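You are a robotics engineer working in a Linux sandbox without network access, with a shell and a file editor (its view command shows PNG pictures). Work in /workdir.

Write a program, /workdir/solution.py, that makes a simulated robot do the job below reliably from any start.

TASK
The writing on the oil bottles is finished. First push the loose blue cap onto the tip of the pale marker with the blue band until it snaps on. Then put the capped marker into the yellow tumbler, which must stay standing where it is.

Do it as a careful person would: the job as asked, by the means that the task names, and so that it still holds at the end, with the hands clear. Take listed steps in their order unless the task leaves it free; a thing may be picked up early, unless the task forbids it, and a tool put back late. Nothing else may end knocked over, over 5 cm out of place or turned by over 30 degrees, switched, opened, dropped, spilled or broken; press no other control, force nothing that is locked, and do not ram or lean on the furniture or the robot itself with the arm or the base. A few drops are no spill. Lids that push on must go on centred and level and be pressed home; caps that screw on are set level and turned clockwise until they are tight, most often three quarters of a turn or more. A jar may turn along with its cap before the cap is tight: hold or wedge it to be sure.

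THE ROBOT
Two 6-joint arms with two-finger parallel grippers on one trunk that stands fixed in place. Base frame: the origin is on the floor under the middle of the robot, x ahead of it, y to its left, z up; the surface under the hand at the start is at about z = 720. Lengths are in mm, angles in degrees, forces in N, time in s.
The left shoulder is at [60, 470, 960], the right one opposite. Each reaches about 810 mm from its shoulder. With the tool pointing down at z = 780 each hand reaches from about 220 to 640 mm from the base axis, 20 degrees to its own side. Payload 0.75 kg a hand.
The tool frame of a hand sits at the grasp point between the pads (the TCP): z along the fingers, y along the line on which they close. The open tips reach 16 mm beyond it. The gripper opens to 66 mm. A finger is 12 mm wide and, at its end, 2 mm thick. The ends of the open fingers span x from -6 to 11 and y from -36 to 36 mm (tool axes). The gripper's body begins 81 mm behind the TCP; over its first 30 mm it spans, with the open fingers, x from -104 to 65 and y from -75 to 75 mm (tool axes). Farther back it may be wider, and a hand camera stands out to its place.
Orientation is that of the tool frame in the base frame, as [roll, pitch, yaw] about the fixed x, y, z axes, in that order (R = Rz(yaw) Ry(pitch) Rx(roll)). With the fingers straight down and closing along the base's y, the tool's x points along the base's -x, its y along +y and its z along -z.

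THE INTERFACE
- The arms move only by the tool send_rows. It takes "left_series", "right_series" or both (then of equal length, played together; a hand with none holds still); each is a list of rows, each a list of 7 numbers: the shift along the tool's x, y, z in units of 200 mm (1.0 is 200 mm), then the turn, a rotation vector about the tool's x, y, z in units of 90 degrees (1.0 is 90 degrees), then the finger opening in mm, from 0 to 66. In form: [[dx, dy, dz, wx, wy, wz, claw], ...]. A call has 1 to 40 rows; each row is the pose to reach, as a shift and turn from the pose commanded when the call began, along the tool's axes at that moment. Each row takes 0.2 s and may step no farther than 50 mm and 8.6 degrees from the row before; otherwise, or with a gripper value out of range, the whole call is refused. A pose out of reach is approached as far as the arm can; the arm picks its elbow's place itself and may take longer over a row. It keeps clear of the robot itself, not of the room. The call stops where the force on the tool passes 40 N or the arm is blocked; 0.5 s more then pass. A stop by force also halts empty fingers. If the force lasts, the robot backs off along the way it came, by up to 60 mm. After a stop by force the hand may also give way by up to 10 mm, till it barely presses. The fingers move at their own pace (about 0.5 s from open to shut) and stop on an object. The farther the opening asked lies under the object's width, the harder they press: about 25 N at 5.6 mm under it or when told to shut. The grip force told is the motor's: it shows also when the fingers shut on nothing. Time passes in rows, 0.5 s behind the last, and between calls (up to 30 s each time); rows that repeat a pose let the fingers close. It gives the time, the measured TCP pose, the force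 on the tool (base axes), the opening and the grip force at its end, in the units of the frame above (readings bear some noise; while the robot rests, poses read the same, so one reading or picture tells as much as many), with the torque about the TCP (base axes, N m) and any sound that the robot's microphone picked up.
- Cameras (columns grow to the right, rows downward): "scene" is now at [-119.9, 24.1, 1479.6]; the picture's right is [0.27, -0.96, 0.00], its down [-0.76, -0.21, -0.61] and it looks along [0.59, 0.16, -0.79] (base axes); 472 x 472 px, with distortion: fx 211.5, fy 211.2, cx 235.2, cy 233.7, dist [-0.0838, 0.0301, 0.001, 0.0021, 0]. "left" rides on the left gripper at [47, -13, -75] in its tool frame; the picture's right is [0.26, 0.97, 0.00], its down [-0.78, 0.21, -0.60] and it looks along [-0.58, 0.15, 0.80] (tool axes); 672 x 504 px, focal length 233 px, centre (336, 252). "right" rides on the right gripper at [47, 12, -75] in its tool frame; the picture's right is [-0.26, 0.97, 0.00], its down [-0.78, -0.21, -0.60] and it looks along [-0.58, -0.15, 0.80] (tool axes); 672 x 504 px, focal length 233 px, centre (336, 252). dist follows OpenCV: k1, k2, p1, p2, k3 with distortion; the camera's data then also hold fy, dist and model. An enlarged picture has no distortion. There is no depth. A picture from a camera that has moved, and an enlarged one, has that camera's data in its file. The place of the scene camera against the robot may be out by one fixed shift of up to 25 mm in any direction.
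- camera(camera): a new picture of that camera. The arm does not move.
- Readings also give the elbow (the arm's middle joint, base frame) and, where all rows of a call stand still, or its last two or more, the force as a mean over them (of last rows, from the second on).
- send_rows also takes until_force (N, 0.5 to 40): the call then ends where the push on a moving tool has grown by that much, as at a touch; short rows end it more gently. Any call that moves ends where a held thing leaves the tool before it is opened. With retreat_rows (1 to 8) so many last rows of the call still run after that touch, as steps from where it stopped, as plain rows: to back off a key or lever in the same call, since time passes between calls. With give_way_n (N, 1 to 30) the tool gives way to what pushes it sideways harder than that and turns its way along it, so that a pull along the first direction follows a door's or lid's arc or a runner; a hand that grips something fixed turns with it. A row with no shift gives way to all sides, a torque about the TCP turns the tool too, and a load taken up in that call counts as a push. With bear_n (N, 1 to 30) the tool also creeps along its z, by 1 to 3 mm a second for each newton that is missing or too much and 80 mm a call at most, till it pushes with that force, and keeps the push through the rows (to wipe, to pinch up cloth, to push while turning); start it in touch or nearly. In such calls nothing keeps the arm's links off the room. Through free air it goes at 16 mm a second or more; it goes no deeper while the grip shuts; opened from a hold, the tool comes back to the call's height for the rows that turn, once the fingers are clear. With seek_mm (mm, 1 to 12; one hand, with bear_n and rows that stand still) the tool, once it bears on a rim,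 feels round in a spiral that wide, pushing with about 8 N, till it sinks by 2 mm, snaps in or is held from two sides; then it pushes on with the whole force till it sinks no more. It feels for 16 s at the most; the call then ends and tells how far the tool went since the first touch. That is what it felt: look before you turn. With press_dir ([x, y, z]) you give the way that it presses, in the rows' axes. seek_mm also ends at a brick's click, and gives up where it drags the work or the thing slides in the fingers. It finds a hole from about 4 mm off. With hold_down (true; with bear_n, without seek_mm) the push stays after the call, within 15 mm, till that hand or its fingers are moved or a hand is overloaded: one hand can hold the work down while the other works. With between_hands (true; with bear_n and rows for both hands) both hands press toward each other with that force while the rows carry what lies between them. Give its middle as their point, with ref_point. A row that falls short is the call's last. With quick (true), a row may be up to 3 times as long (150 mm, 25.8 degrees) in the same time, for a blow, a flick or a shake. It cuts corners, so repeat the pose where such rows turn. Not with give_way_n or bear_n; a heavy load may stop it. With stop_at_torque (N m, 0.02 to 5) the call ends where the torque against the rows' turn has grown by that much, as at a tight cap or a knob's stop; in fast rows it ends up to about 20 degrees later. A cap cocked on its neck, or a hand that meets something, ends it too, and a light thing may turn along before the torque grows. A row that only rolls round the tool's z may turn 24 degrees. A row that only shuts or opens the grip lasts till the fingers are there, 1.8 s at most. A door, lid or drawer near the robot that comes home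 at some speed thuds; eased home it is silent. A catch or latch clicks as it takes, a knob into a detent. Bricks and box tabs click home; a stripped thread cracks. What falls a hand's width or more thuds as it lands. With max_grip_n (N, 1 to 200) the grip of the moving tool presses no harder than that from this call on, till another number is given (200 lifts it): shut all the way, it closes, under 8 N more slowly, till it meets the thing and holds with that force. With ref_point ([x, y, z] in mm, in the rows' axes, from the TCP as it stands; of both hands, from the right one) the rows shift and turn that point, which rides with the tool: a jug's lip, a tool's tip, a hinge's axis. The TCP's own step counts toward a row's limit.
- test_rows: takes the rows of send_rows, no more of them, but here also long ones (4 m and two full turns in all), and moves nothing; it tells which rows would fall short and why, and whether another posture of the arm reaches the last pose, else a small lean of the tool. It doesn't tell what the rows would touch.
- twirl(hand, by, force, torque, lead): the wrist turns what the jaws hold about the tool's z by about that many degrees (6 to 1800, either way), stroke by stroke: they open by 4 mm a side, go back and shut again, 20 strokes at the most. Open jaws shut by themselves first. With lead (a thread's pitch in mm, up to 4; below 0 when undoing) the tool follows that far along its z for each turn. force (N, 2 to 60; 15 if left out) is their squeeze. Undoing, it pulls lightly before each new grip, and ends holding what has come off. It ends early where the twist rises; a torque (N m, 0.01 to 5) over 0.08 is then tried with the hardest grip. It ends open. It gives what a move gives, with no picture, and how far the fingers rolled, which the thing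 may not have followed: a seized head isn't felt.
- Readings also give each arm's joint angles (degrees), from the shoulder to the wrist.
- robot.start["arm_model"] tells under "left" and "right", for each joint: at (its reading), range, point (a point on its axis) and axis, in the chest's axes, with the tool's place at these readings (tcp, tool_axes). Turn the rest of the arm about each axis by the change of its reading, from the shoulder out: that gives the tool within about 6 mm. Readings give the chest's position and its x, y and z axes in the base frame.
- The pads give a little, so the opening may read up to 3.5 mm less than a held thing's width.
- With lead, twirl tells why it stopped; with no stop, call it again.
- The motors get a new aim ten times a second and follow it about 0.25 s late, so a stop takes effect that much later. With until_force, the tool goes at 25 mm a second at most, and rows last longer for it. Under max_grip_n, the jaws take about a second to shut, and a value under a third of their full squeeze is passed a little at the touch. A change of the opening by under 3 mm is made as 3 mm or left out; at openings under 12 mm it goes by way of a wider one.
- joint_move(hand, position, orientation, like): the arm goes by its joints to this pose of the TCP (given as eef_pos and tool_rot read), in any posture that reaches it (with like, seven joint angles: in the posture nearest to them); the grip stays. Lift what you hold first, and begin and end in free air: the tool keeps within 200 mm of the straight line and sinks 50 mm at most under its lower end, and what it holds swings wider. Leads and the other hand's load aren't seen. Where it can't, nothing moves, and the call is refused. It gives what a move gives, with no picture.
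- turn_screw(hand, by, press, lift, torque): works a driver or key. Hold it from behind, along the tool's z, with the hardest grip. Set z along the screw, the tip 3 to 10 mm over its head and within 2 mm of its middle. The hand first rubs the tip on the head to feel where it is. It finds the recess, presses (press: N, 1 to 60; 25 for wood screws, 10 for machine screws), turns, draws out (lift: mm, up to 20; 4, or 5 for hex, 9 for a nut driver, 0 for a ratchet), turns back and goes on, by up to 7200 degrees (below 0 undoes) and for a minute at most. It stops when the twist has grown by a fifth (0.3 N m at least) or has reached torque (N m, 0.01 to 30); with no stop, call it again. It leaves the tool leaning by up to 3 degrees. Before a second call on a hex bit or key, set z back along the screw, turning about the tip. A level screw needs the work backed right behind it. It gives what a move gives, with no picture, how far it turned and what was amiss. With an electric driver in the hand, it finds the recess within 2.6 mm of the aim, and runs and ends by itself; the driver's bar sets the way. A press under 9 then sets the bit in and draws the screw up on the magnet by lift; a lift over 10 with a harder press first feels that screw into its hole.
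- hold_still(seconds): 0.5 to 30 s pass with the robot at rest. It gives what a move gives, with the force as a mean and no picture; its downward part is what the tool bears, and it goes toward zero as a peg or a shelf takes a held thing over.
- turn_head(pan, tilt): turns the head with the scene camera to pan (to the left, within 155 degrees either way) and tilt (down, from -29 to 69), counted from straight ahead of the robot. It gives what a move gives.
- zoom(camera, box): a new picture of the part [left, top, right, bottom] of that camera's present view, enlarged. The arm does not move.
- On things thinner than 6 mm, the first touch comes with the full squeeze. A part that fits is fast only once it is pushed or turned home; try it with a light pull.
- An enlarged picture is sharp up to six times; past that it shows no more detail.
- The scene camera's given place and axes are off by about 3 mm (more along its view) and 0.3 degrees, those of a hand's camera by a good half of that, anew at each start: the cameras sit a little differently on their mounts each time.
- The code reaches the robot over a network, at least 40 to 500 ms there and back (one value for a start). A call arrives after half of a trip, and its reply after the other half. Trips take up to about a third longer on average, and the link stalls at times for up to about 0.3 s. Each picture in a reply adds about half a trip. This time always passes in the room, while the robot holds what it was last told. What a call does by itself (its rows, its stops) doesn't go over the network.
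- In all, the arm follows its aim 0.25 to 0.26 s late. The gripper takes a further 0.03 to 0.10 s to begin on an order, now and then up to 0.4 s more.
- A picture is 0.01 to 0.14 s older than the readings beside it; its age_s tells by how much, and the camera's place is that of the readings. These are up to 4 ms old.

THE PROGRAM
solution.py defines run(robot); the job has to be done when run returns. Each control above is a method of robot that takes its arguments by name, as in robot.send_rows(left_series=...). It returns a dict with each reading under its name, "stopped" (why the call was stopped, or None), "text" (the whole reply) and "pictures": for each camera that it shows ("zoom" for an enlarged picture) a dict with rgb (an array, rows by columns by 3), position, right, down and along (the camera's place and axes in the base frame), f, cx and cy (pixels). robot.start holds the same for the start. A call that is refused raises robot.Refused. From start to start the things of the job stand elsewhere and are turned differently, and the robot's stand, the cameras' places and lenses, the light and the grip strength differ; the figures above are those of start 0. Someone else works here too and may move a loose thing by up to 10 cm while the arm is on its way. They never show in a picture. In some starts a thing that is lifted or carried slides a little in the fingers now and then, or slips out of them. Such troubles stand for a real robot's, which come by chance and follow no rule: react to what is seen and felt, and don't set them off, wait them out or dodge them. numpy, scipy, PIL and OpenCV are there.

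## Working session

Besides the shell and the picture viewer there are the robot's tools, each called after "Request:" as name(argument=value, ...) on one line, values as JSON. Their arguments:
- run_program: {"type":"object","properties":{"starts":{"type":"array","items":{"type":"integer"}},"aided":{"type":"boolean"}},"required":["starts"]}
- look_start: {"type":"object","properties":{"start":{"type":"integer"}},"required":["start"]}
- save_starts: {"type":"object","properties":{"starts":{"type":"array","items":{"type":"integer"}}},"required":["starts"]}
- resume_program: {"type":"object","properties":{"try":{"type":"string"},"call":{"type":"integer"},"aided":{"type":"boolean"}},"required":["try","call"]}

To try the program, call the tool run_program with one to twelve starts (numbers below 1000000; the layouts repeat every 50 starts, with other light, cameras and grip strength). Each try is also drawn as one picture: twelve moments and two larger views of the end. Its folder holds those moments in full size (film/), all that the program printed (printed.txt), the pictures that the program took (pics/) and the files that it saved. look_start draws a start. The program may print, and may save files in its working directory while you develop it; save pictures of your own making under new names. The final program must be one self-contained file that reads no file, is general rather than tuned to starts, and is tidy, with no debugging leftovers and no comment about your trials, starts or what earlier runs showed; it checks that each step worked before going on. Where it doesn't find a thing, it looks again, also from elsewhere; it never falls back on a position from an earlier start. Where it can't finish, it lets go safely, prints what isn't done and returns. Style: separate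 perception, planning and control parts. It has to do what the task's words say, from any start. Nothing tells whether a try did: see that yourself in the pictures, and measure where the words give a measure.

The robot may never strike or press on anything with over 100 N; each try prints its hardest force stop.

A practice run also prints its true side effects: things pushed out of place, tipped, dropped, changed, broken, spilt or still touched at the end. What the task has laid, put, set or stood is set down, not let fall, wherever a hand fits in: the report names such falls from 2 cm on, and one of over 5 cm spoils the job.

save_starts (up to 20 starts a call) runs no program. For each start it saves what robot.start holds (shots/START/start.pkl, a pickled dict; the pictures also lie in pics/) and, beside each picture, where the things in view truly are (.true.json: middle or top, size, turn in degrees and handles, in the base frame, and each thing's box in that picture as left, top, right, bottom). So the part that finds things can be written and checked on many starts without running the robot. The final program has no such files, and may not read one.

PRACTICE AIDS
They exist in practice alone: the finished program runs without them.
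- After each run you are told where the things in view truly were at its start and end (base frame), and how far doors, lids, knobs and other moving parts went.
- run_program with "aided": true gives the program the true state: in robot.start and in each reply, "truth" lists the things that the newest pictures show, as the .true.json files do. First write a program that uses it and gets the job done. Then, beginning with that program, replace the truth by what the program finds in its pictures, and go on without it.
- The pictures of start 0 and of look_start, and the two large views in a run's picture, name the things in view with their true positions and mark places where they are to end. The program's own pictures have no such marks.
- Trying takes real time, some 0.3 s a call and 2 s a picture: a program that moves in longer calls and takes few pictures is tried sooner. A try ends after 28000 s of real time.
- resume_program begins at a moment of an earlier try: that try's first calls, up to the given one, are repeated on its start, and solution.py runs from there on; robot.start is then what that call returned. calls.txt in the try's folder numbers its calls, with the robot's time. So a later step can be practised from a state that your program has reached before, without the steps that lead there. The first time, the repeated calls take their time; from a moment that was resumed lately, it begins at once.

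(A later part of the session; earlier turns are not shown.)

```bash
cd /workdir; cat src/c_planning.py
```

```text
# ======================================================================================
# Planning
# ======================================================================================

def hand_spheres(opening):
    """Spheres (x, y, z, radius) in the tool frame that cover a hand; the first six are its fingertips."""
    finger = ((1.5, 1.5, 11, 5), (2, 3.5, 0, 8), (2, 6, -14, 11), (3, 9, -33, 17), (6, 12, -57, 25))
    return np.array([(x, side * (opening / 2 + y), z, r) for x, y, z, r in finger for side in (-1, 1)]
                    + [(x, y, -89, 21) for x in (-9, 9) for y in (-60, -30, 0, 30, 60)]
                    + [(46, y, -81, 17) for y in (-12, 12)]
                    + [(-45, 0, -112, 26), (-85, 0, -114, 32), (0, 0, -125, 35), (0, 0, -165, 35)], float)


FINGERTIPS = 6


def placed(t, spheres):
    return np.c_[apply(t, spheres[:, :3]), spheres[:, 3]]


def gap(a, b):
    """The least distance between two sets of spheres."""
    if not len(a) or not len(b):
        return np.inf
    return float(np.min(np.linalg.norm(a[:, None, :3] - b[None, :, :3], axis=2) - a[:, None, 3] - b[None, :, 3]))


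def sight_gap(eye, point, spheres):
    """How far the line of sight to a point passes from the spheres."""
    line = point - eye
    share = np.clip((spheres[:, :3] - eye) @ line / (line @ line), 0, 1)
    return float(np.min(np.linalg.norm(eye + share[:, None] * line - spheres[:, :3], axis=1) - spheres[:, 3]))


NO_SPHERES = np.zeros((0, 4))
PLATE_FRONT, PLATE_TOP = 190.0, 840.0       # the plate that the arms stand on
CLUTTER_FRONT, CLUTTER_TOP = 700.0, 960.0   # the far side of the table, where the bottles are


class Room:
    """What a hand has to keep clear of: the furniture, the tumbler and any further spheres."""

    def __init__(self, tumbler, others=NO_SPHERES):
        self.tumbler, self.others = tumbler, others

    def tumbler_gap(self, spheres):
        """The distance from the tumbler's wall, on either side of it."""
        local = spheres[:, :3] - self.tumbler[:3, 3]
        points = np.c_[np.hypot(local[:, 0], local[:, 1]) - TUMBLER_FOOT, local[:, 2]]
        wall = np.array([TUMBLER_RIM - TUMBLER_FOOT, TUMBLER_HEIGHT])
        share = np.clip(points @ wall / (wall @ wall), 0, 1)
        return float(np.min(np.linalg.norm(points - share[:, None] * wall, axis=1) - spheres[:, 3]))

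    def side_gap(self, spheres):
        """The distance from everything but the table's top."""
        x, _, z, r = spheres.T
        plate = np.maximum(x - PLATE_FRONT, z - PLATE_TOP) - r
        clutter = np.maximum(CLUTTER_FRONT - x, z - CLUTTER_TOP) - r
        return min(plate.min(), clutter.min(), self.tumbler_gap(spheres), gap(spheres, self.others))

    def gap(self, spheres):
        return min(self.side_gap(spheres), float(np.min(spheres[:, 2] - spheres[:, 3])) - TABLE_Z)


def shortfall(value, wanted):
    """A cost that is 0 from the wanted value on and 1 at zero."""
    return max(0.0, 1 - value / wanted) ** 2


def posture_cost(arm, q):
    """High near joint limits, and for a stretched arm, whose friction reads as a large force."""
    slack = arm.slack(q)
    return np.inf if slack < 2 else 3 * shortfall(slack, 20) + 5 * shortfall(q[2] - 30, 35)


PAD = np.array([1.5, 0.0, 16.0])    # the middle of the fingertips' ends, in the tool frame
GRASP_OPENING, CLOSE_OPENING = 40.0, 30.0
OVER_RIM = TUMBLER_HEIGHT + 18      # a lift that takes the marker's lower end well over the tumbler's rim


@dataclass
class Grasp:
    """A tool pose in the frame of a thing, and what speaks against it."""
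    tool: np.ndarray
    cost: float


def grasp_at(point, approach, camera_side, depth):
    """The tool pose with the fingertips `depth` beyond a point between them."""
    tool = pose_along(point, approach, camera_side)
    return tool @ pose(position=depth * Z - PAD)


def lying_grasps(place, spots, leans, sides=(-1, 1)):
    """Grasps across a lying thing, with the camera toward its start (side -1) or its end (side 1).

    spots, leans: {place on the axis, or lean toward its start: cost}.
    """
    axis = unit(place[:3, 2] * [1, 1, 0])
    for (s, spot_cost), (lean, lean_cost), roll, side in itertools.product(
            spots.items(), leans.items(), (0, -8, 8), sides):
        approach = turn(axis, roll) @ turn(np.cross(Z, axis), lean) @ -Z
        point = on_axis(place, s)
        lowest = 4.5 * abs(np.sin(np.radians(lean))) + CLOSE_OPENING / 2 * abs(np.sin(np.radians(roll)))
        depth = (point[2] - TABLE_Z - 1.0 - lowest) / -approach[2]
        yield Grasp(inverse(place) @ grasp_at(point, approach, side * axis, depth),
                    spot_cost + lean_cost + 0.15 * abs(roll))


def upright_cap_grasps(place, leans):
    """Grasps of a standing cap's upper end, with the pads beside the clip."""
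    point = on_axis(place, CAP.middle) + 15 * Z
    for direction, (lean, lean_cost) in itertools.product(range(0, 360, 10), leans.items()):
        side = heading(direction)
        closing = np.cross(Z, side)
        yield Grasp(inverse(place) @ grasp_at(point, turn(closing, lean) @ -Z, side, 15 - abs(lean) / 8),
                    lean_cost + 3 * (closing @ place[:3, 0]) ** 2)


def grasps_to_stand(place):
    """Grasps of the marker that leave room for the other hand, and keep this one off the table, once it stands."""
    for spot, leans in ((64, {-8: 0, -3: 0.5, -14: 0.6}), (54, {-7: 0.2, 0: 0.4, -14: 0.9}), (44, {-2: 0.6})):
        yield from lying_grasps(place, {spot: 0}, leans, sides=[1])


def grasps_to_use(shape, place):
    """The grasps with which a thing can play its next part."""
    if shape is CAPPED:
        return lying_grasps(place, {115: 0}, {36: 0, 30: 0.4})
    if shape is not CAP:
        return grasps_to_stand(place)
    if not is_upright(place):
        return lying_grasps(place, {13: 0}, {43: 0, 33: 0.5})
    if place[2, 2] > 0:
        return []
    return upright_cap_grasps(place, {a: (a / 25) ** 2 for a in (0, -15, 15, -30, 30)})


def grasps_to_move(shape, place):
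    """The grasps that only serve to take a thing to a better place."""
    if is_upright(place):
        leans = (-45, 45) if place[2, 2] > 0 else (0, -20, 20, -40, 40)
        return upright_cap_grasps(place, {a: abs(a) / 45 for a in leans})
    spots = [CAP.middle] if shape is CAP else range(40, 121, 20)
    return lying_grasps(place, {s: abs(s - shape.middle) / 60 for s in spots},
                        {a: abs(a) / 45 for a in (-42, -20, 0, 20, 42)})


def backed_off(tool):
    """Where a hand is just before it takes a thing at a tool pose, or just after."""
    return shifted(tool @ along(-24), 8 * Z)


def table_cost(hand, room, tool, limit=np.inf):
    """What speaks against a hand going down to the table at a tool pose."""
    cost = 0.0
    for stage in (tool, backed_off(tool)):
        q = hand.posture_for(stage)
        cost += posture_cost(hand.arm, q) / 2
        if cost >= limit:
            return np.inf
        spheres = hand.spheres(q, GRASP_OPENING, load=False)
        clear = min(room.side_gap(spheres), room.gap(spheres[FINGERTIPS:]) + 10)
        cost += 6 * shortfall(clear, 35) if clear > 9 else np.inf
    return cost


def choose_grasp(hand, room, place, grasps):
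    """The best of some grasps for a hand, with its whole cost, or (None, inf)."""
    best, least = None, np.inf
    for grasp in sorted(grasps, key=lambda g: g.cost):
        cost = grasp.cost + table_cost(hand, room, place @ grasp.tool, least - grasp.cost)
        if cost < least:
            best, least = grasp, cost
    return best, least


def air_cost(hand, room, tool, least_gap, wanted_gap):
    """What speaks against a hand being at a tool pose in the air."""
    q = hand.posture_for(tool)
    cost = posture_cost(hand.arm, q)
    if np.isinf(cost):
        return cost
    clear = room.gap(hand.spheres(q))
    return cost + 4 * shortfall(clear, wanted_gap) if clear > least_gap else np.inf


def cheapest(options, lack):
    """The choice of the cheapest (cost, choice) option."""
    cost, choice = min(options, key=lambda option: option[0], default=(np.inf, None))
    if np.isinf(cost):
        raise NoWay(lack)
    return choice


def plan_lookout(hand, room, tool):
    """A tool pose well above a grasp, from which the hand's camera sees the place."""
    options = []
    for upright, distance in itertools.product((1, 0.5, 0), (170, 130, 210)):
        lookout = aligned(tool, (1 - upright) * tool[:3, 2] - upright * Z) @ along(-distance)
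        options.append((air_cost(hand, room, lookout, 25, 60) + 0.3 * (1 - upright) + abs(distance - 170) / 200,
                        lookout))
    return cheapest(options, f"the {hand.side} hand has no place to look from")


def plan_wait(hand, room, spots):
    """Where a hand waits out of the way: at its own side if empty, else low over the table."""
    if not hand.held:
        spot = hand.arm.shoulder * [1, 0.8, 1] + [250, 0, 50]
        return pose_along(spot, -Z, hand.arm.shoulder - spot)
    middle, outward = on_axis(hand.load, hand.held.middle), np.sign(hand.arm.shoulder[1]) * Y
    shifts = [np.r_[spot, TABLE_Z + height] + aside * outward - middle
              for spot, aside, height in itertools.product(spots, (0, 90, 180), (55, 130, 220))]
    return cheapest([(air_cost(hand, room, shifted(hand.pose, shift), 15, 60) + np.linalg.norm(shift * [1, 1, 3]) / 400,
                      shifted(hand.pose, shift)) for shift in shifts], f"the {hand.side} hand can't make way")


def plan_overlook(hand, spot):
    """A tool pose high over the table, from which a hand's camera looks down on a spot."""
    outward = np.r_[spot[:2] - hand.arm.shoulder[:2], 0]
    reach = np.clip(np.linalg.norm(outward) - 20, 250, 500)
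    return pose_along(np.r_[hand.arm.shoulder[:2], TABLE_Z + 250] + reach * unit(outward), -Z, -outward)


def clearing_lift(hand, room):
    """How far a hand has to go straight up to be out of the tumbler and clear of everything."""
    def clearance(lift):
        spheres = hand.spheres(hand.q) + [0, 0, lift, 0]
        local = spheres[:, :3] - room.tumbler[:3, 3]
        inside = (np.hypot(local[:, 0], local[:, 1]) < TUMBLER_RIM) & (local[:, 2] < OVER_RIM)
        return -np.inf if inside.any() else min(room.gap(spheres), 35)

    return max(range(0, 181, 20), key=clearance)


def rest_options(hand, room, spots, pitch):
    """Ways for a hand to put down what it holds, with one end of it raised by `pitch`: (cost, the thing's pose)."""
    shape, approach = hand.held, hand.grip[2, :3]       # the tool's z in the thing's frame
    upward = spun(180 - np.degrees(np.arctan2(approach[1], approach[0])))
    low_end = along(shape.start if pitch > 0 else shape.end)
    raised = low_end @ pose(turn(Y, pitch)) @ inverse(low_end)
    places = [lying(shape, spot, a) @ raised @ upward for spot in spots for a in range(0, 360, 30)]
    if shape is CAP:
        places += [standing(shape, spot) @ spun(a) for spot in spots for a in range(0, 360, 45)]
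    for place in places:
        tool = place @ inverse(hand.grip)
        clear = room.side_gap(thing_spheres(shape, place))
        cost = table_cost(hand, room, tool) + 3 * shortfall(clear, 60) if clear > 20 else np.inf
        if np.isfinite(cost):
            way = step_between(hand.pose, tool)
            yield cost + np.linalg.norm(way[:3]) / 400 + np.linalg.norm(way[3:]) / 200, place


def plan_rest(hand, taker, room, spots):
    """Where a hand puts down what it holds, so that `taker` gets a good grasp of it: the thing's pose."""
    best, least = None, np.inf
    for pitch in (0, 20, -20, 40, -40):
        for cost, place in sorted(rest_options(hand, room, spots, pitch), key=lambda option: option[0]):
            if cost < least:
                cost += min(choose_grasp(taker, room, place, grasps_to_use(hand.held, place))[1], 30)
                if cost < least:
                    best, least = place, cost
        if best is not None:
            return best
    raise NoWay(f"there is no place to put the {hand.held.name} down")


def just_over_table(tool):
    """A tool pose for letting go, raised so that neither the thing nor the fingertips are pressed on the table."""
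    tips = placed(tool, hand_spheres(CLOSE_OPENING)[:2])
    return shifted(tool, max(1.0, TABLE_Z + 0.5 - np.min(tips[:, 2] - tips[:, 3])) * Z)


def plan_stow(hand, room):
    """How the capped marker is to stand in the tumbler, cap down: its pose."""
    options = []
    leans = [(0, 0)] + list(itertools.product((8, 14), range(0, 360, 30)))
    for (tilt, way), roll in itertools.product(leans, range(0, 360, 15)):
        tip = (TUMBLER_FLOOR + 7 + 0.15 * tilt) * Z - 0.75 * tilt * heading(way)
        place = pose_along(room.tumbler[:3, 3] + tip, leaning(tilt, way), heading(roll)) @ along(-SEATED)
        tool = place @ inverse(hand.grip)
        low, high = hand.posture_for(tool), hand.posture_for(shifted(tool, OVER_RIM * Z))
        cost = (posture_cost(hand.arm, low) + posture_cost(hand.arm, high)) / 2 + 0.2 * (tilt == 0)
        if np.isfinite(cost):
            clear = room.gap(hand.spheres(low, CLOSE_OPENING, load=False))
            if clear > 5:
                options.append((cost + 4 * shortfall(clear, 20) + np.abs(high - hand.q)[3:].sum() / 600, place))
    return cheapest(options, "the hand can't stand the marker in the tumbler")


def plan_route(hand, room, goal):
    """Postures by which a hand gets to a tool pose by its joints, as clear of the room as can be."""
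    end = hand.posture_for(goal)
    if hand.arm.slack(end) < 0:
        raise Trouble(f"the {hand.side} hand can't reach its goal")
    ends = [(hand.spheres(q), room.gap(hand.spheres(q))) for q in (hand.q, end)]

    def lack(q):
        """By how much a posture is too near to something; the ends of the way may be nearer than its middle."""
        spheres = hand.spheres(q)
        wanted = min([35] + [clear + 0.2 * np.abs(spheres - there).max() - 2 for there, clear in ends])
        return max(1 - room.gap(spheres) / wanted, 0) if wanted > 1 else 0

    options = []
    ways = ((0, 0), (50, 0), (100, 0), (60, 60), (150, 0), (120, 100), (200, 60))   # up, and back
    for first, last in sorted(itertools.product(ways, ways), key=lambda pair: sum(map(sum, pair))):
        vias = [hand.posture_for(shifted(tool, up * Z + back * unit((hand.arm.shoulder - tool[:3, 3]) * [1, 1, 0])))
                for tool, (up, back) in ((hand.pose, first), (goal, last)) if up]
        if all(hand.arm.slack(q) > 0 for q in vias):
            route = [hand.q] + vias + [end]
            worst = max(lack(q) for a, b in zip(route, route[1:])
                        for q in np.linspace(a, b, int(np.abs(b - a).max() / 3) + 2))
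            options.append((worst if worst < 0.6 else np.inf, route[1:]))
            if worst == 0:
                break
    return cheapest(options, f"there is no clear way for the {hand.side} hand")


def cap_on_axis(marker, cap, depth):
    """The cap's pose, in line with the marker, with its mouth `depth` past the nib's point."""
    return pose(aligned(cap, marker[:3, 2])[:3, :3], on_axis(marker, depth - CAP_LENGTH))


UNDER_FINGERTIPS = pose(position=PAD)       # the pose in the tool frame of a cap that is being pressed
STANDOFF = 60.0                             # how far over its seat a cap is brought first


def hiding_cost(eye, marker, spheres):
    """What speaks against a hand hiding the standing marker's ends from the scene camera."""
    return sum(weight * shortfall(max(sight_gap(eye, on_axis(marker, s), spheres), 0), 22)
               for s, weight in ((-10, 1), (15, 2), (BLUE_BAND, 0.7)))


def over_options(hand, grip, room, eye, marker):
    """Ways for a hand to seat a cap on the standing marker: (cost, tool pose)."""
    for roll in range(0, 360, 20):
        tool = marker @ spun(roll) @ along(SEATED) @ inverse(grip)
        low, high = (hand.posture_for(shifted(tool, -s * marker[:3, 2])) for s in (0, STANDOFF))
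        cost = (posture_cost(hand.arm, low) + posture_cost(hand.arm, high)) / 2
        if np.isfinite(cost):
            spheres = hand.spheres(low, CLOSE_OPENING, load=False)
            clear = room.gap(spheres)
            if clear > 10:
                yield (cost + 3 * shortfall(clear, 30) + shortfall(low[2] - 40, 50) + hiding_cost(eye, marker, spheres)
                       + np.abs(low - hand.q)[3:].sum() / 300), tool


def plan_over(hand, grip, room, eye, marker):
    return cheapest(over_options(hand, grip, room, eye, marker), f"the {hand.side} hand can't get over the marker")


def plan_stand(hand, presser, room, eye, spots):
    """Where and how the marker is to stand on its rear end, so that the other hand can cap it: its pose."""
    options = []
    for spot, (tilt, way), roll in itertools.product(spots, ((0, 0), (8, -90), (8, -45)), range(0, 360, 15)):
        marker = pose_along(np.r_[spot, TABLE_Z], -leaning(tilt, way), heading(roll)) @ along(-MARKER_LENGTH)
        q = hand.posture_for(marker @ inverse(hand.grip))
        cost = posture_cost(hand.arm, q) + tilt / 25
        if np.isfinite(cost):
            spheres = hand.spheres(q, load=False)
            aside = room.side_gap(np.vstack([spheres, thing_spheres(MARKER, marker)]))
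            clear = min(room.gap(spheres), aside - 10)
            if clear > 10:
                options.append((cost + 3 * shortfall(clear, 35) + hiding_cost(eye, marker, spheres), (marker, spheres)))
    grips = [UNDER_FINGERTIPS] + ([presser.grip] if presser.held else [])
    best, least = None, np.inf
    for cost, (marker, spheres) in sorted(options, key=lambda option: option[0])[:80]:
        if cost < least:
            around = Room(room.tumbler, np.vstack([room.others, spheres]))
            cost += np.mean([min((c for c, _ in over_options(presser, grip, around, eye, marker)), default=np.inf)
                             for grip in grips])
            if cost < least:
                best, least = marker, cost
    return cheapest([(least, best)], "there is no place to stand the marker")
```

```bash
cd /workdir; cat src/d_control.py; cat src/debug.py; cat show.py calls.py
```

```text
# ======================================================================================
# Control
# ======================================================================================

ROW_UNITS = np.array([200.0] * 3 + [90.0] * 3)
STIFFNESS = np.array([3.5] * 3 + [1.05] * 3)        # of the joints, in N m per degree
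OFFSET_SPREAD = np.array([1.0, 0.7, 1.0, 3.0, 2.0, 3.5, 10.0, 10.0, 4.0])
OFFSET_DRIFT = np.array([0.3, 0.25, 0.3, 1.5, 1.2, 1.5, 2.5, 2.5, 1.5])     # from one posture to quite another


class Hand:
    """One arm with its gripper and camera. It is sent to true poses, and makes up for its joints' friction."""

    def __init__(self, robot, side):
        self.robot, self.side = robot, side
        self.arm = Kinematics(robot.start["arm_model"][side], np.array(robot.start["chest position"], float))
        self.camera, self.mount = Camera(robot, side), None
        self.offsets, self.covariance = np.zeros(9), np.diag(OFFSET_SPREAD ** 2)
        self.extra_lag = np.zeros((2, 6))
        self.held, self.grip = None, None       # the shape in the fingers and its pose in the tool frame
        self.ready = False                      # whether that grip suits what comes next
        self.opening, self.heard = 66.0, ""
        self.note(robot.start)
        self.fitted_at, self.command = self.q, self.q
        self.command_known = False
        self.start_mount = inverse(self.arm.frames(self.q)[2]) @ camera_pose(self.camera.whole)

    # ---- where it is

    def note(self, reply):
        self.reply, self.width = reply, reply[self.side + "_gripper_width"]
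        self.heard += reply.get("heard") or ""
        rotation = Rotation.from_euler("xyz", reply[self.side + "_tool_rot"], degrees=True).as_matrix()
        self.note_pose(pose(rotation, reply[self.side + "_eef_pos"]))

    def note_pose(self, reading):
        q = self.arm.solve(reading)
        self.q = self.q if q is None else q

    @property
    def pose(self):
        return self.arm.true_pose(self.q, self.offsets)

    @property
    def load(self):
        """The pose of the held thing."""
        return self.pose @ self.grip

    @property
    def eye(self):
        return self.pose @ (self.start_mount if self.mount is None else self.mount)

    @property
    def has_something(self):
        return self.opening == 0 and 9 < self.width < 38

    def posture_for(self, tool):
        q = self.arm.solve(shifted(tool, -self.offsets[6:]))
        return None if q is None else q - self.offsets[:6]

    def spheres(self, q, opening=None, load=True):
        """Spheres that cover the hand, the forearm and what is held, in a posture."""
        elbow, wrist, tool = self.arm.frames(q + self.offsets[:6])
        parts = [placed(tool, hand_spheres(self.width if opening is None else opening)),
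                 np.c_[np.linspace(wrist, elbow, 7), np.full(7, 40.0)]]
        if load and self.held:
            parts.append(thing_spheres(self.held, tool @ self.grip))
        return np.vstack(parts) + np.r_[self.offsets[6:], 0]

    # ---- its camera

    def look(self, spheres, margin, offsets=None):
        """A View from the hand's camera; with offsets, one by which these can be fitted."""
        picture = self.camera.picture(self.eye, spheres, margin)
        if self.mount is None:
            self.mount = inverse(self.arm.frames(self.q)[2]) @ camera_pose(picture)
        self.note_pose(camera_pose(picture) @ inverse(self.mount))
        tool = ToolPose(self.arm, self.q, offsets) if offsets else self.pose
        return View(picture, self.camera.white, Chain(tool, self.mount))

    def doubt(self):
        """Offsets to be fitted anew; they drift the more, the farther the arm has moved since the last fit."""
        drift = OFFSET_DRIFT * min(0.3 + np.abs(self.q - self.fitted_at).max() / 100, 1.2)
        return Offsets(self.offsets, self.covariance + np.diag(drift ** 2))

    def believe(self, offsets):
        self.offsets, self.covariance, self.fitted_at = offsets.values, offsets.covariance, self.q

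    # ---- moving

    def take_command(self):
        """Make the pose that the arm is told to hold a known one, as all rows count from it."""
        if not self.command_known:
            self.command, self.command_known = self.q, True
            self.note(self.robot.joint_move(hand=self.side, position=list(self.reply[self.side + "_eef_pos"]),
                                            orientation=list(self.reply[self.side + "_tool_rot"]),
                                            like=list(self.reply[self.side + "_joint angles"])))

    def lag(self, q):
        """By how much each joint stays over its command after it moved down the scale, and up it."""
        out = np.hypot(*(self.arm.frames(q)[1] - self.arm.shoulder)[:2])
        return self.extra_lag + [[0.13, 0.9 + 0.0039 * out, 0.8, 0.3, 0.3, 0.2],
                                 [-0.13, 0.2, -0.25, -0.3, -0.3, -0.2]]

    def at_ease(self, q):
        """The command that leaves the joints' friction unloaded at a posture, so that they don't creep."""
        return q - self.lag(q).mean(axis=0)

    def row_to(self, command):
        step = step_between(self.arm.frames(self.command)[2], self.arm.frames(command)[2])
        return [float(v) for v in np.r_[step / ROW_UNITS, self.opening]]

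    def play(self, commands):
        """Send joint commands as rows of tool poses, within the limits of rows and calls."""
        dense, last = [], self.command
        for command in commands:
            span = step_between(self.arm.frames(last)[2], self.arm.frames(command)[2])
            count = int(max(np.linalg.norm(span[:3]) / 40, np.linalg.norm(span[3:]) / 7.5)) + 1
            dense += list(np.linspace(last, command, count + 1)[1:])
            last = command
        while dense:
            rows = list(itertools.takewhile(lambda row: np.linalg.norm(row[3:6]) < 1.6, map(self.row_to, dense[:40])))
            reply = self.robot.send_rows(**{self.side + "_series": rows})
            self.note(reply)
            if reply["stopped"]:
                self.command, self.command_known = self.q, False
                raise Trouble(f"the {self.side} hand was stopped: {reply['stopped']}")
            self.command, dense = dense[len(rows) - 1], dense[len(rows):]

    def follow(self, postures, pace=25.0, touching=False):
        """Go through postures at `pace` mm a row, with each joint's command ahead by its dead band."""
        commands, q, over = [], self.q, self.q - self.command
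        ways = np.full(6, -1)
        for goal in postures:
            moving = np.abs(goal - q) > 0.04
            ways[moving] = (goal > q)[moving]
            span = step_between(self.arm.frames(q)[2], self.arm.frames(goal)[2])
            count = int(max(np.linalg.norm(span[:3]) / pace, np.abs(goal - q).max() / (0.25 * pace))) + 1
            for between in np.linspace(q, goal, count + 1)[1:]:
                over = np.where(moving, self.lag(between)[ways, range(6)], over)
                commands.append(between - over)
            q = goal
        self.play(commands + [commands[-1], commands[-1], self.at_ease(q)])
        if not touching:
            missed = np.where(ways >= 0, self.q - q, 0)
            self.extra_lag[ways, range(6)] = np.clip(self.extra_lag[ways, range(6)] + 0.7 * missed, -0.8, 0.8)

    def glide(self, goal, pace=12.0, tolerance=None, touching=False):
        """Go straight to a tool pose; with a tolerance, correct till the fingertips are that near."""
        start = self.pose
        span = step_between(start, goal)
        count = int(max(np.linalg.norm(span[:3]) / 25, np.linalg.norm(span[3:]) / 8)) + 1
        postures = [self.posture_for(start @ twist(span * k / count)) for k in range(1, count + 1)]
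        if any(self.arm.slack(q) < -6 for q in postures):
            raise Trouble(f"the {self.side} hand can't go straight to its goal")
        self.follow(postures, pace, touching)
        for _ in range(3 if tolerance else 0):
            if np.linalg.norm(apply(self.pose, PAD) - apply(goal, PAD)) < tolerance:
                break
            self.follow(postures[-1:], pace)

    def rise(self, height):
        """Go up by `height`, and toward the shoulder as far as the reach demands."""
        inward = unit((self.arm.shoulder - self.pose[:3, 3]) * [1, 1, 0])
        goals = [shifted(self.pose, height * (Z + share * inward)) for share in (0, 0.2, 0.5)]
        goal = next((goal for goal in goals if self.arm.slack(self.posture_for(goal)) > -6), None)
        if height > 0 and goal is not None:
            self.glide(goal, touching=True)

    def set_fingers(self, opening):
        self.opening = opening
        self.play([self.at_ease(self.q)] * 4)

    def let_go(self, opening):
        self.held, self.ready = None, False
        self.set_fingers(opening)

    def hold_still(self):
        self.note(self.robot.hold_still(seconds=0.5))

    def press(self, done):
        """Bear straight ahead with the fingertips, harder and harder, till done() or till they sink.

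        Each joint's command leads by what its share of the force will bend it, so the push stays in line.
        """
        start, rest = self.pose, self.at_ease(self.q)
        levers = np.array([apply(self.arm.true_pose(self.q + 0.01 * e, self.offsets), PAD) - apply(start, PAD)
                           for e in np.eye(6)])
        strain = levers / np.radians(0.01) / 1000 @ start[:3, 2] / STIFFNESS
        for force in range(6, 46, 3):
            self.play([rest + (force - 1.5) * strain, rest + force * strain])
            print('   F', force, step_between(start, self.pose), self.reply[self.side + '_force'], self.reply['left_force'])
            if done() or np.linalg.norm(apply(self.pose, PAD) - apply(start, PAD)) > 8:
                break
        self.play(np.linspace(self.command, rest, 4)[1:])


# ---- development only
import pickle, time, builtins, traceback, inspect
from PIL import Image
np.set_printoptions(precision=1, suppress=True, linewidth=200)
_out = []
def print(*a):
    line = ' '.join(str(x) for x in a)
    _out.append(line)
    open('debug.txt', 'w').write('\n'.join(_out) + '\n')
    if line.startswith(('Trouble', 'Not', 'Done', 'SUM', 'INJ', 'Traceback')): builtins.print(line[:1500 if line.startswith(('Trace', 'SUM')) else 125], f'(fit {_n[0]})')
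_fit = fit
_n = [0]
def draw(view, things, reach=1.5):
    im = view.rgb.copy()
    for e in outline(view, things):
        match_edge(view, e, reach)
        for p, o, f, h in zip(e.pixels, e.offsets, e.found, e.hidden):
            c = (0,255,0) if f and abs(o) < 0.8+0.3*e.scale else (255,160,0) if f else (255,0,255) if h else (255,0,0)
            cv2.circle(im, tuple(int(v) for v in np.floor(p)), 1, c, -1)
    return im
_worst = {}
def fit(views, things, *a, **k):
    q = _fit(views, things, *a, **k)
    who = inspect.stack()[1].function
    if who != 'search_table':
        _n[0] += 1
        now = [(s, c.pose) for s, c in things]
        ims = [draw(v, now) for v in views]
        ims = [np.pad(i, ((0, 504-len(i)), (0, 0), (0, 0))) for i in ims]
        Image.fromarray(np.hstack(ims)).save(f'fit_{_n[0]:03d}_{who}.jpg', quality=88)
        print(f'  fit {_n[0]} {who}', [s.name for s, _ in things], 'agree', q.agree.astype(int).tolist(), 'differ', q.differ.astype(int).tolist())
        _worst[_n[0], who] = round(q.share(0), 2)
    return q

class Recorder:
    def __init__(self, robot):
        self._r, self.start, self.Refused, self.log, self.n = robot, robot.start, robot.Refused, [], 0
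    def __getattr__(self, name):
        if name.startswith('_'): raise AttributeError(name)
        f = getattr(self._r, name)
        def call(**k):
            r = f(**k)
            self.n += 1
            job = _job[0]
            self.log.append(dict(n=self.n, name=name, args=k, reply={a: b for a, b in r.items() if a != 'pictures'},
                                 cmd=job and hasattr(job, 'right') and [h.command.copy() for h in job.hands]))
            extra = [l for l in r.get('text', '').split('\n') if name != 'zoom' and not l.startswith(('clock', 'left', 'right', 'chest', 'head', 'truth', 'stops so', 'stopped in'))]
            if extra or r.get('stopped'): print('   >>', self.n, name, r.get('stopped'), extra)
            return r
        return call
_job = [None]
_init = Job.__init__
def _job_init(self, robot):
    _job[0] = self
    _init(self, robot)
Job.__init__ = _job_init
_run = run
def run(robot):
    pickle.dump(dict(robot.start), open('start.pkl', 'wb'))
    rec = Recorder(robot)
    try:
        _run(rec)
    except Exception:
        print(traceback.format_exc()[-1400:].join(['Traceback ', '']))
    pickle.dump(rec.log, open('log.pkl', 'wb'))
    forces = [l.split()[1] for l in _out if l.startswith('   F')]
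    heard = [l.split('heard:')[1][:-2] for l in _out if 'heard:' in l]
    print('SUM force', forces[-1:], heard, 'worst', sorted((float(v), k) for k, v in _worst.items())[:2], [l[:9] for l in _out if l.startswith('blue')])
import sys,glob,numpy as np,cv2
from PIL import Image
# show.py cols height RUN:n1,n2 RUN:n ...   (fit pictures by number, or file patterns)
cols=int(sys.argv[1]);H=int(sys.argv[2])
fs=[]
for spec in sys.argv[3:]:
    r,items=spec.split(':'); a,b=r.split('_'); run=f'/workdir/runs/{a}_start{b}'
    for a in items.split(','):
        fs+=sorted(glob.glob(f'{run}/fit_{int(a):03d}_*')) if a.isdigit() else sorted(glob.glob(f'{run}/{a}'))
ims=[]
for f in fs:
    i=np.array(Image.open(f).convert('RGB'));i=cv2.resize(i,(int(i.shape[1]*H/i.shape[0]),H),interpolation=cv2.INTER_AREA)
    cv2.putText(i,'/'.join(f.split('/')[3:])[:-4],(3,13),0,.45,(255,0,0));ims.append(i)
rows=[np.hstack(ims[k:k+cols]) for k in range(0,len(ims),cols)];W=max(r.shape[1] for r in rows)
Image.fromarray(np.vstack([np.pad(r,((0,0),(0,W-r.shape[1]),(0,0))) for r in rows])).save('/workdir/tmp/a.png')
import pickle,sys,numpy as np
np.set_printoptions(precision=1,suppress=True,linewidth=200)
a,b=sys.argv[1].split('_');side=sys.argv[2];lo,hi=map(int,sys.argv[3:5])
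for e in pickle.load(open(f'/workdir/runs/{a}_start{b}/log.pkl','rb')):
    if lo<=e['n']<=hi:
        r=e['reply']
        if e['name']=='zoom': print(e['n'],'zoom',e['args']['camera']); continue
        rows=e['args'].get(side+'_series')
        print(e['n'],e['name'],len(rows) if rows else '-',r['clock'],np.array(r[side+'_eef_pos']),np.array(r[side+'_tool_rot']),'F',np.array(r[side+'_force']),'w',r[side+'_gripper_width'],r[side+'_gripper_force'],'q',np.delete(r[side+'_joint angles'],2),(r['stopped'] or '')[:50])
```

```bash
cd /workdir; cat src/e_task.py
```

```text
# ======================================================================================
# The job
# ======================================================================================

class Job:
    """The steps of the job, each with its check, and the way back from a step that failed."""

    def __init__(self, robot):
        self.robot, self.table = robot, Table(robot)
        self.hands = self.left, self.right = Hand(robot, "left"), Hand(robot, "right")
        self.marker = MARKER    # the marker's present shape: bare, loosely capped or capped
        self.tumbler = pose()   # where the tumbler was last seen
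        self.spots = []         # places that are known to be on the table's free part
        self.presses = 0        # presses without a snap since the cap was slipped on
        self.stowed = False

    # ---- knowing where things are

    def missing(self):
        """The kinds of things that are neither in a hand nor known to be on the table or in the tumbler."""
        known = list(self.table.places) + [hand.held for hand in self.hands] + [CAPPED] * self.stowed
        if MARKER in known:
            self.marker = MARKER
        kinds = [(TUMBLER,), (MARKER,), (CAP,)] if self.marker is MARKER else [(TUMBLER,), (self.marker, MARKER)]
        return [kind for kind in kinds if kind[0] not in known]

    def found_by(self, *lookers):
        """Look over the table for what is missing; tells whether all is found."""
        for looker in lookers:
            self.table.search(self.missing(), looker)
        return not self.missing()

    def survey(self):
        """Find all that isn't in a hand: as things stand, then with the hands out of the way, then from above."""
        for shape in list(self.table.places):
            if not self.table.confirm(shape) and shape is not TUMBLER:
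                self.table.places.pop(shape, None)
        if self.found_by(self.table):
            return
        holders = [hand for hand in self.hands if hand.held]
        for hand in self.hands:
            if not hand.held:
                self.park(hand)
        if self.found_by(self.table, *holders):
            return
        for hand in holders:
            self.put_down(hand, hand)
            self.park(hand)
        if self.found_by(self.table):
            return
        if self.marker is CAPPED and TUMBLER in self.table.places:
            hand = self.nearer_to_tumbler()
            self.travel(hand, plan_overlook(hand, self.room().tumbler[:3, 3]))
            self.stowed = self.seen_in_tumbler(hand)
            self.park(hand)
        for hand, (x, share) in itertools.product(self.hands, ((260, 0.1), (400, 0.45))):
            if self.missing():
                self.travel(hand, plan_overlook(hand, np.array([x, share * hand.arm.shoulder[1]])))
                self.found_by(hand)
                self.park(hand)
        if self.missing():
            raise Trouble(f"the {self.missing()[0][0].name} is not to be seen")

    def confirm(self, shape):
        """Make sure that a thing has not been moved; tells whether the scene camera could see it."""
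        before = self.table.places[shape]
        seen = self.table.confirm(shape)
        if shape not in self.table.places or np.linalg.norm(step_between(before, self.table.places[shape])[:3]) > 8:
            raise Trouble(f"the {shape.name} is not where it was")
        return seen

    def sight(self, hand, shape, search, unsure=1.5, landmarks=()):
        """Set a hand's offsets right by a thing on the table, and by such others as its camera takes in."""
        offsets, places = hand.doubt(), self.table.places
        shapes = [shape] + [other for other in landmarks if other is not shape
                            and hand.camera.takes_in(hand.eye, thing_spheres(other, places[other]))]
        views = [hand.look(thing_spheres(s, places[s]), search, offsets) for s in shapes]
        chains = [(s, resting(s, places[s], unsure if s is shape else 2, 1.5)) for s in shapes]
        if not fit(views, chains, search=search).good(0, view=0):
            raise Trouble(f"the {hand.side} hand doesn't see the {shape.name}")
        hand.believe(offsets)
        places[shape] = chains[0][1].pose
        print('  offsets', hand.side, hand.offsets, 'sd', np.sqrt(np.diag(hand.covariance)))

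    def check_grip(self, hand):
        """See how the thing lies in a hand, and whether a loose cap is still on."""
        shape = hand.held
        if not hand.has_something:
            raise Trouble(f"the {hand.side} hand doesn't hold the {shape.name}")
        view = hand.look(thing_spheres(shape, hand.load), 25)
        share, grip = find_grip(view, shape, hand.pose, hand.grip)
        if shape is LOOSELY_CAPPED and find_grip(view, MARKER, hand.pose, grip)[0] > share:
            self.marker = hand.held = MARKER
            raise Trouble("the cap is not on the marker")
        if not share:
            raise Trouble(f"the {shape.name} is not seen in the {hand.side} hand")
        print('  grip', hand.side, step_between(hand.grip, grip), grip[:3, 3], grip[:3, 2] * 57.3, hand.width)
        hand.grip = grip

    def watch(self, hands, search, resting_shapes=()):
        """Fit hands, what they hold and things on the table to the pictures of their cameras and the scene's.

        Each thing has to be seen, and not plainly amiss in the picture of the hand that is nearest to it.
        """
        holders = [hand for hand in hands if hand.held]
        things = [(hand.held, hand.load) for hand in holders] + [(s, self.table.places[s]) for s in resting_shapes]
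        spheres = np.vstack([thing_spheres(*thing) for thing in things])
        offsets = {hand: hand.doubt() for hand in hands}
        views = [self.table.look(spheres, search + 5)] + [h.look(spheres, search + 5, offsets[h]) for h in hands]
        grips = [gripped(hand.held, hand.grip, 1.5, 2) for hand in holders]
        chains = [(hand.held, Chain(ToolPose(hand.arm, hand.q, offsets[hand]), grip))
                  for hand, grip in zip(holders, grips)]
        chains += [(shape, resting(shape, self.table.places[shape], 2, 0)) for shape in resting_shapes]
        quality = fit(views, chains, search=search)
        for number, (shape, _) in enumerate(chains):
            in_shade = number == 0 and resting_shapes
            if quality.bad(number, view=min(number + 1, len(hands))) or not (quality.good(number) or in_shade):
                raise Trouble(f"the {shape.name} is not seen where it should be")
        for hand in hands:
            hand.believe(offsets[hand])
        for hand, grip in zip(holders, grips):
            print('  ', hand.side, 'grip step', step_between(hand.grip, grip.pose), 'offsets', hand.offsets)
            hand.grip = grip.pose
        self.table.places.update((shape, chain.pose) for shape, chain in chains[len(holders):])
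        if len(holders) == 2:
            rel = inverse(self.left.load) @ self.right.load
            print('  mouth', on_axis(rel, CAP_LENGTH), 'tilt', rel[:2, 2] * 57.3)
        if self.left.held: print('  rear', on_axis(self.left.load, 130), self.left.load[:3, 2] * 57.3)

    def seen_in_tumbler(self, hand):
        tumbler = self.room().tumbler
        blue = blue_in_tumbler(hand.look(thing_spheres(TUMBLER, tumbler), 10), tumbler)
        print('blue', blue)
        return blue > 8

    # ---- getting about

    def room(self, *aside, spheres=NO_SPHERES):
        """The room with the things on the table, but for those set aside, and with further spheres."""
        self.tumbler = self.table.places.get(TUMBLER, self.tumbler)
        things = [thing_spheres(shape, place) for shape, place in self.table.places.items()
                  if shape not in aside + (TUMBLER,)]
        return Room(self.tumbler, np.vstack([spheres] + things))

    def other(self, hand):
        return self.right if hand is self.left else self.left

    def nearer_to_tumbler(self):
        return min(self.hands, key=lambda hand: np.linalg.norm(hand.arm.shoulder - self.room().tumbler[:3, 3]))

    def travel(self, hand, goal, *aside):
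        other = self.other(hand)
        hand.follow(plan_route(hand, self.room(*aside, spheres=other.spheres(other.q)), goal))

    def park(self, hand):
        if TUMBLER not in self.table.places:
            hand.rise(TABLE_Z + OVER_RIM + 30 - hand.pose[2, 3])
        goal = plan_wait(hand, self.room(), self.spots)
        if np.linalg.norm(step_between(hand.pose, goal)[:3]) > 40:
            self.travel(hand, goal)

    def make_way(self, hand, tools):
        """Have the other hand step aside if it is near to some tool poses of this one."""
        other = self.other(hand)
        needed = np.vstack([hand.spheres(q) for q in [hand.q] + [hand.posture_for(tool) for tool in tools]])
        if gap(needed, other.spheres(other.q)) < (50 if other.held else 80):
            self.travel(other, plan_wait(other, self.room(spheres=needed), self.spots))

    # ---- taking and putting down

    def pick(self, hand, shape, grasp):
        side = self.table.places[shape][:3, 0]

        def tool():
            place = self.table.places[shape]
            return pose_along(place[:3, 3], place[:3, 2], side) @ grasp.tool

        lookout = plan_lookout(hand, self.room(shape), tool())
        self.make_way(hand, [lookout, tool()])
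        hand.opening = GRASP_OPENING
        self.travel(hand, lookout)
        self.confirm(TUMBLER)
        self.sight(hand, shape, 75, unsure=1.5 if self.confirm(shape) else 15, landmarks=list(self.table.places))
        self.travel(hand, backed_off(tool()), shape)
        self.sight(hand, shape, 15)
        hand.glide(tool() @ along(-5), tolerance=1.3)
        hand.opening = CLOSE_OPENING
        hand.glide(tool(), pace=3, touching=True)
        print('  at', step_between(tool(), hand.pose), hand.width)
        lifted = shifted(backed_off(tool()), 12 * Z)
        hand.set_fingers(0)
        hand.held, hand.grip = shape, centred(inverse(hand.pose) @ self.table.places.pop(shape))
        hand.glide(lifted)
        self.check_grip(hand)

    def bring(self, hand, plan, lift):
        """Carry a thing to a height over the pose that plan() gives; plan anew if it slides in the fingers."""
        for _ in range(5):
            place, grip = plan(), hand.grip
            self.make_way(hand, [shifted(place, k * lift * Z) @ inverse(grip) for k in (0, 1)])
            self.travel(hand, shifted(place, lift * Z) @ inverse(grip))
            self.check_grip(hand)
            if np.abs(step_between(grip, hand.grip)[:5]).max() < 4.5:
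                return place
        raise Trouble(f"the {hand.held.name} keeps sliding in the fingers")

    def put_down(self, hand, taker):
        """Put a thing on the table where `taker` gets a good grasp of it."""
        place = self.bring(hand, lambda: plan_rest(hand, taker, self.room(), self.spots), 30)
        self.watch([hand], 15)
        self.set_down(hand, place)

    def set_down(self, hand, place):
        tool = just_over_table(place @ inverse(hand.grip))
        hand.glide(shifted(tool, 7 * Z), tolerance=1.5)
        hand.glide(tool, pace=5, touching=True)
        self.table.places[hand.held] = place
        hand.let_go(GRASP_OPENING)
        hand.glide(shifted(backed_off(hand.pose), 25 * Z))

    def fetch(self, hand, shape):
        """Take a thing so that it can be used; if it lies badly for that, move it to a better place first."""
        for moves in range(3):
            if hand.held is shape and hand.ready:
                return
            for holder in self.hands:
                if holder.held is shape or holder.held and holder is hand:
                    self.put_down(holder, hand if holder.held is shape else holder)
            place, room = self.table.places[shape], self.room(shape)
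            grasp, cost = choose_grasp(hand, room, place, grasps_to_use(shape, place))
            print('fetch', shape.name, 'cost %.1f' % cost)
            if cost > 4 + 2 * moves:
                options = [(choose_grasp(h, room, place, grasps_to_move(shape, place)), h) for h in self.hands]
                (other_grasp, other_cost), mover = min(options, key=lambda o: o[0][1] + 3 * bool(o[1].held))
                print('  move cost %.1f' % other_cost, mover.side)
                if other_cost < cost:
                    if mover.held:
                        self.put_down(mover, mover)
                    self.pick(mover, shape, other_grasp)
                    continue
            if grasp is None:
                break
            self.pick(hand, shape, grasp)
            hand.ready = True
            return
        raise Trouble(f"the {hand.side} hand can't take the {shape.name}")

    # ---- capping

    def stand_marker(self):
        left, right = self.hands
        marker = self.bring(left, lambda: plan_stand(left, right, self.room(), self.table.eye[:3, 3], self.spots), 22)
        print('stand', on_axis(marker, 130), marker[:3, 2] * 57.3)
        self.watch([left], 20)
        left.glide(shifted(marker, 6 * Z) @ inverse(left.grip), pace=8, tolerance=1.5)
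        left.glide(shifted(marker, -4.5 * Z) @ inverse(left.grip), pace=4, touching=True)

    def go_over_marker(self, grip, height):
        """Bring the right hand to where a cap at `grip` would be that high over its seat."""
        left, right = self.hands
        room = self.room(spheres=left.spheres(left.q, load=False))
        tool = plan_over(right, grip, room, self.table.eye[:3, 3], left.load)
        self.travel(right, shifted(tool, -height * left.load[:3, 2]))

    def in_line(self, grip, depth):
        """The right hand's pose with a cap at `grip` on the marker's axis, its mouth `depth` past the nib's point."""
        return cap_on_axis(self.left.load, self.right.pose @ grip, depth) @ inverse(grip)

    def slip_cap_on(self):
        left, right = self.hands
        self.go_over_marker(right.grip, STANDOFF)
        self.check_grip(right)
        self.watch(self.hands, 20)
        right.glide(self.in_line(right.grip, -10), pace=8, tolerance=1.0)
        self.watch(self.hands, 6)
        right.glide(self.in_line(right.grip, -3), pace=5, tolerance=1.0)
        right.heard, self.presses = "", 0
        right.glide(self.in_line(right.grip, COLLAR - 3), pace=4, touching=True)
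        left.grip = inverse(left.pose) @ pose(aligned(right.load, left.load[:3, 2])[:3, :3], left.load[:3, 3])
        right.let_go(CLOSE_OPENING)
        self.marker = left.held = LOOSELY_CAPPED
        right.glide(right.pose @ along(-35))

    def cap_is_fast(self):
        """Take the cap again and pull lightly; a loose cap stays in the right hand."""
        left, right = self.hands
        right.set_fingers(CLOSE_OPENING)
        right.glide(self.in_line(UNDER_FINGERTIPS, COLLAR + 18), pace=5, tolerance=1.5)
        right.set_fingers(0)
        before = inverse(left.pose) @ right.pose
        grip = centred(inverse(right.pose) @ left.load @ along(SEATED))
        right.glide(right.pose @ along(-12), pace=4, touching=True)
        fast = step_between(before, inverse(left.pose) @ right.pose)[2] > -6
        if fast:
            right.set_fingers(CLOSE_OPENING)
        else:
            self.marker, left.held, right.held, right.grip, right.ready = MARKER, MARKER, CAP, grip, True
        right.glide(right.pose @ along(-35))
        return fast

    def press_cap_home(self):
        left, right = self.hands
        if np.abs(step_between(right.pose, self.in_line(UNDER_FINGERTIPS, COLLAR - 25)) / [1, 1, 4, 1, 1, 1]).max() > 8:
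            self.go_over_marker(UNDER_FINGERTIPS, 25)
        self.watch(self.hands, 8 + 12 * bool(self.presses))
        right.opening = 0
        right.glide(self.in_line(UNDER_FINGERTIPS, COLLAR - 12), pace=5)
        right.glide(self.in_line(UNDER_FINGERTIPS, COLLAR - 5), pace=5, tolerance=0.8)
        right.glide(self.in_line(UNDER_FINGERTIPS, COLLAR), pace=3, touching=True)
        self.presses += 1
        right.press(lambda: "snap" in right.heard)
        right.glide(self.in_line(UNDER_FINGERTIPS, COLLAR - 30))
        if "snap" not in right.heard and not (self.presses > 1 and self.cap_is_fast()):
            raise Trouble("the cap did not snap on")
        self.marker, left.held, left.ready = CAPPED, CAPPED, False
        right.opening = GRASP_OPENING
        self.park(right)
        left.rise(25)

    # ---- stowing

    def stow(self, hand):
        self.confirm(TUMBLER)
        place = self.bring(hand, lambda: plan_stow(hand, self.room()), OVER_RIM)
        planned_for = self.table.places[TUMBLER][:3, 3]

        def tool(lift):
            return shifted(place, self.table.places[TUMBLER][:3, 3] - planned_for + lift * Z) @ inverse(hand.grip)

        print('stow', place[:3, 2] * 57.3, tool(0)[:3, 2] * 57.3, 'gap', self.room().gap(hand.spheres(hand.posture_for(tool(0)), CLOSE_OPENING, load=False)))
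        self.watch([hand], 20, [TUMBLER])
        hand.glide(tool(OVER_RIM - 8))
        hand.glide(tool(60), pace=10)
        self.watch([hand], 5, [TUMBLER])
        hand.glide(tool(0), pace=8, touching=True)
        hand.let_go(CLOSE_OPENING)
        hand.glide(shifted(hand.pose @ along(-45), 25 * Z), pace=8)
        self.stowed = self.seen_in_tumbler(hand)
        if not self.stowed:
            raise Trouble("the marker is not seen in the tumbler")

    # ---- the whole

    def go_on(self):
        """Do what is left of the job, from whatever state it is in."""
        left, right = self.hands
        for hand in self.hands:
            hand.take_command()
        self.survey()
        if not self.spots:
            self.table.gauge()
            self.spots = self.table.bare_spots()
        print('survey', len(self.spots), {s.name: on_axis(p, s.middle) for s, p in self.table.places.items()})
        if self.marker is MARKER:
            for hand, shape in 2 * [(right, CAP), (left, MARKER)]:
                self.fetch(hand, shape)
            self.stand_marker()
            self.slip_cap_on()
        elif self.marker is LOOSELY_CAPPED:
            self.fetch(left, LOOSELY_CAPPED)
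            self.stand_marker()
        if self.marker is LOOSELY_CAPPED:
            self.press_cap_home()
        if not self.stowed:
            hand = self.nearer_to_tumbler()
            self.fetch(hand, CAPPED)
            self.stow(hand)
        for hand in self.hands:
            self.park(hand)
        self.confirm(TUMBLER)

    def lift_clear(self, hand):
        """Open a hand that has nothing to hold, and lift it clear."""
        other = self.other(hand)
        hand.hold_still()
        if hand.opening == 0 and not (hand.held and hand.has_something):
            hand.let_go(float(np.clip(hand.width + 12, CLOSE_OPENING, 66)))
        hand.rise(clearing_lift(hand, self.room(spheres=other.spheres(other.q))))
        hand.take_command()

    def back_off(self, regrasp):
        """Get the hands clear after a failed step, and see what they still hold; some shapes are to be taken anew."""
        left, right = self.hands
        if left.held is LOOSELY_CAPPED and self.presses and "snap" in right.heard:
            self.marker, left.held, left.ready = CAPPED, CAPPED, False
        for hand in (right, left):
            self.lift_clear(hand)
            hand.ready &= hand.held not in regrasp
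        for hand in self.hands:
            if hand.held and hand.ready:
                self.check_grip(hand)

    def give_up(self):
        """Put down what is held, get the hands clear and tell what isn't done."""
        for hand in (self.right, self.left):
            try:
                self.lift_clear(hand)
                if hand.held:
                    place = plan_rest(hand, hand, self.room(), self.spots)
                    self.travel(hand, shifted(place, 30 * Z) @ inverse(hand.grip))
                    self.set_down(hand, place)
                self.park(hand)
            except (Trouble, self.robot.Refused) as trouble:
                print(f"Not done: the {hand.side} hand is not free and clear, as {trouble}.")
        if self.marker is not CAPPED:
            print("Not done: the cap is not snapped onto the marker.")
        print("Not done: the marker is not in the tumbler." if not self.stowed
              else "Not sure: the marker is in the tumbler, but the last check failed.")


ATTEMPTS, REPEATS = 30, 7


def run(robot):
    job, last, repeats = Job(robot), None, 0
    for _ in range(ATTEMPTS):
        try:
            if last:
                anew = repeats % 2 == 1 or isinstance(last, NoWay)
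                job.back_off(regrasp=[job.marker] * anew + [CAP] * (repeats % 3 == 2))
            job.go_on()
            return print("Done: the capped marker stands in the tumbler.")
        except (Trouble, robot.Refused) as trouble:
            print(f"Trouble: {trouble}")
            last, repeats = trouble, repeats + 1 if str(trouble) == str(last) else 0
            if repeats == REPEATS:
                break
    job.give_up()
```

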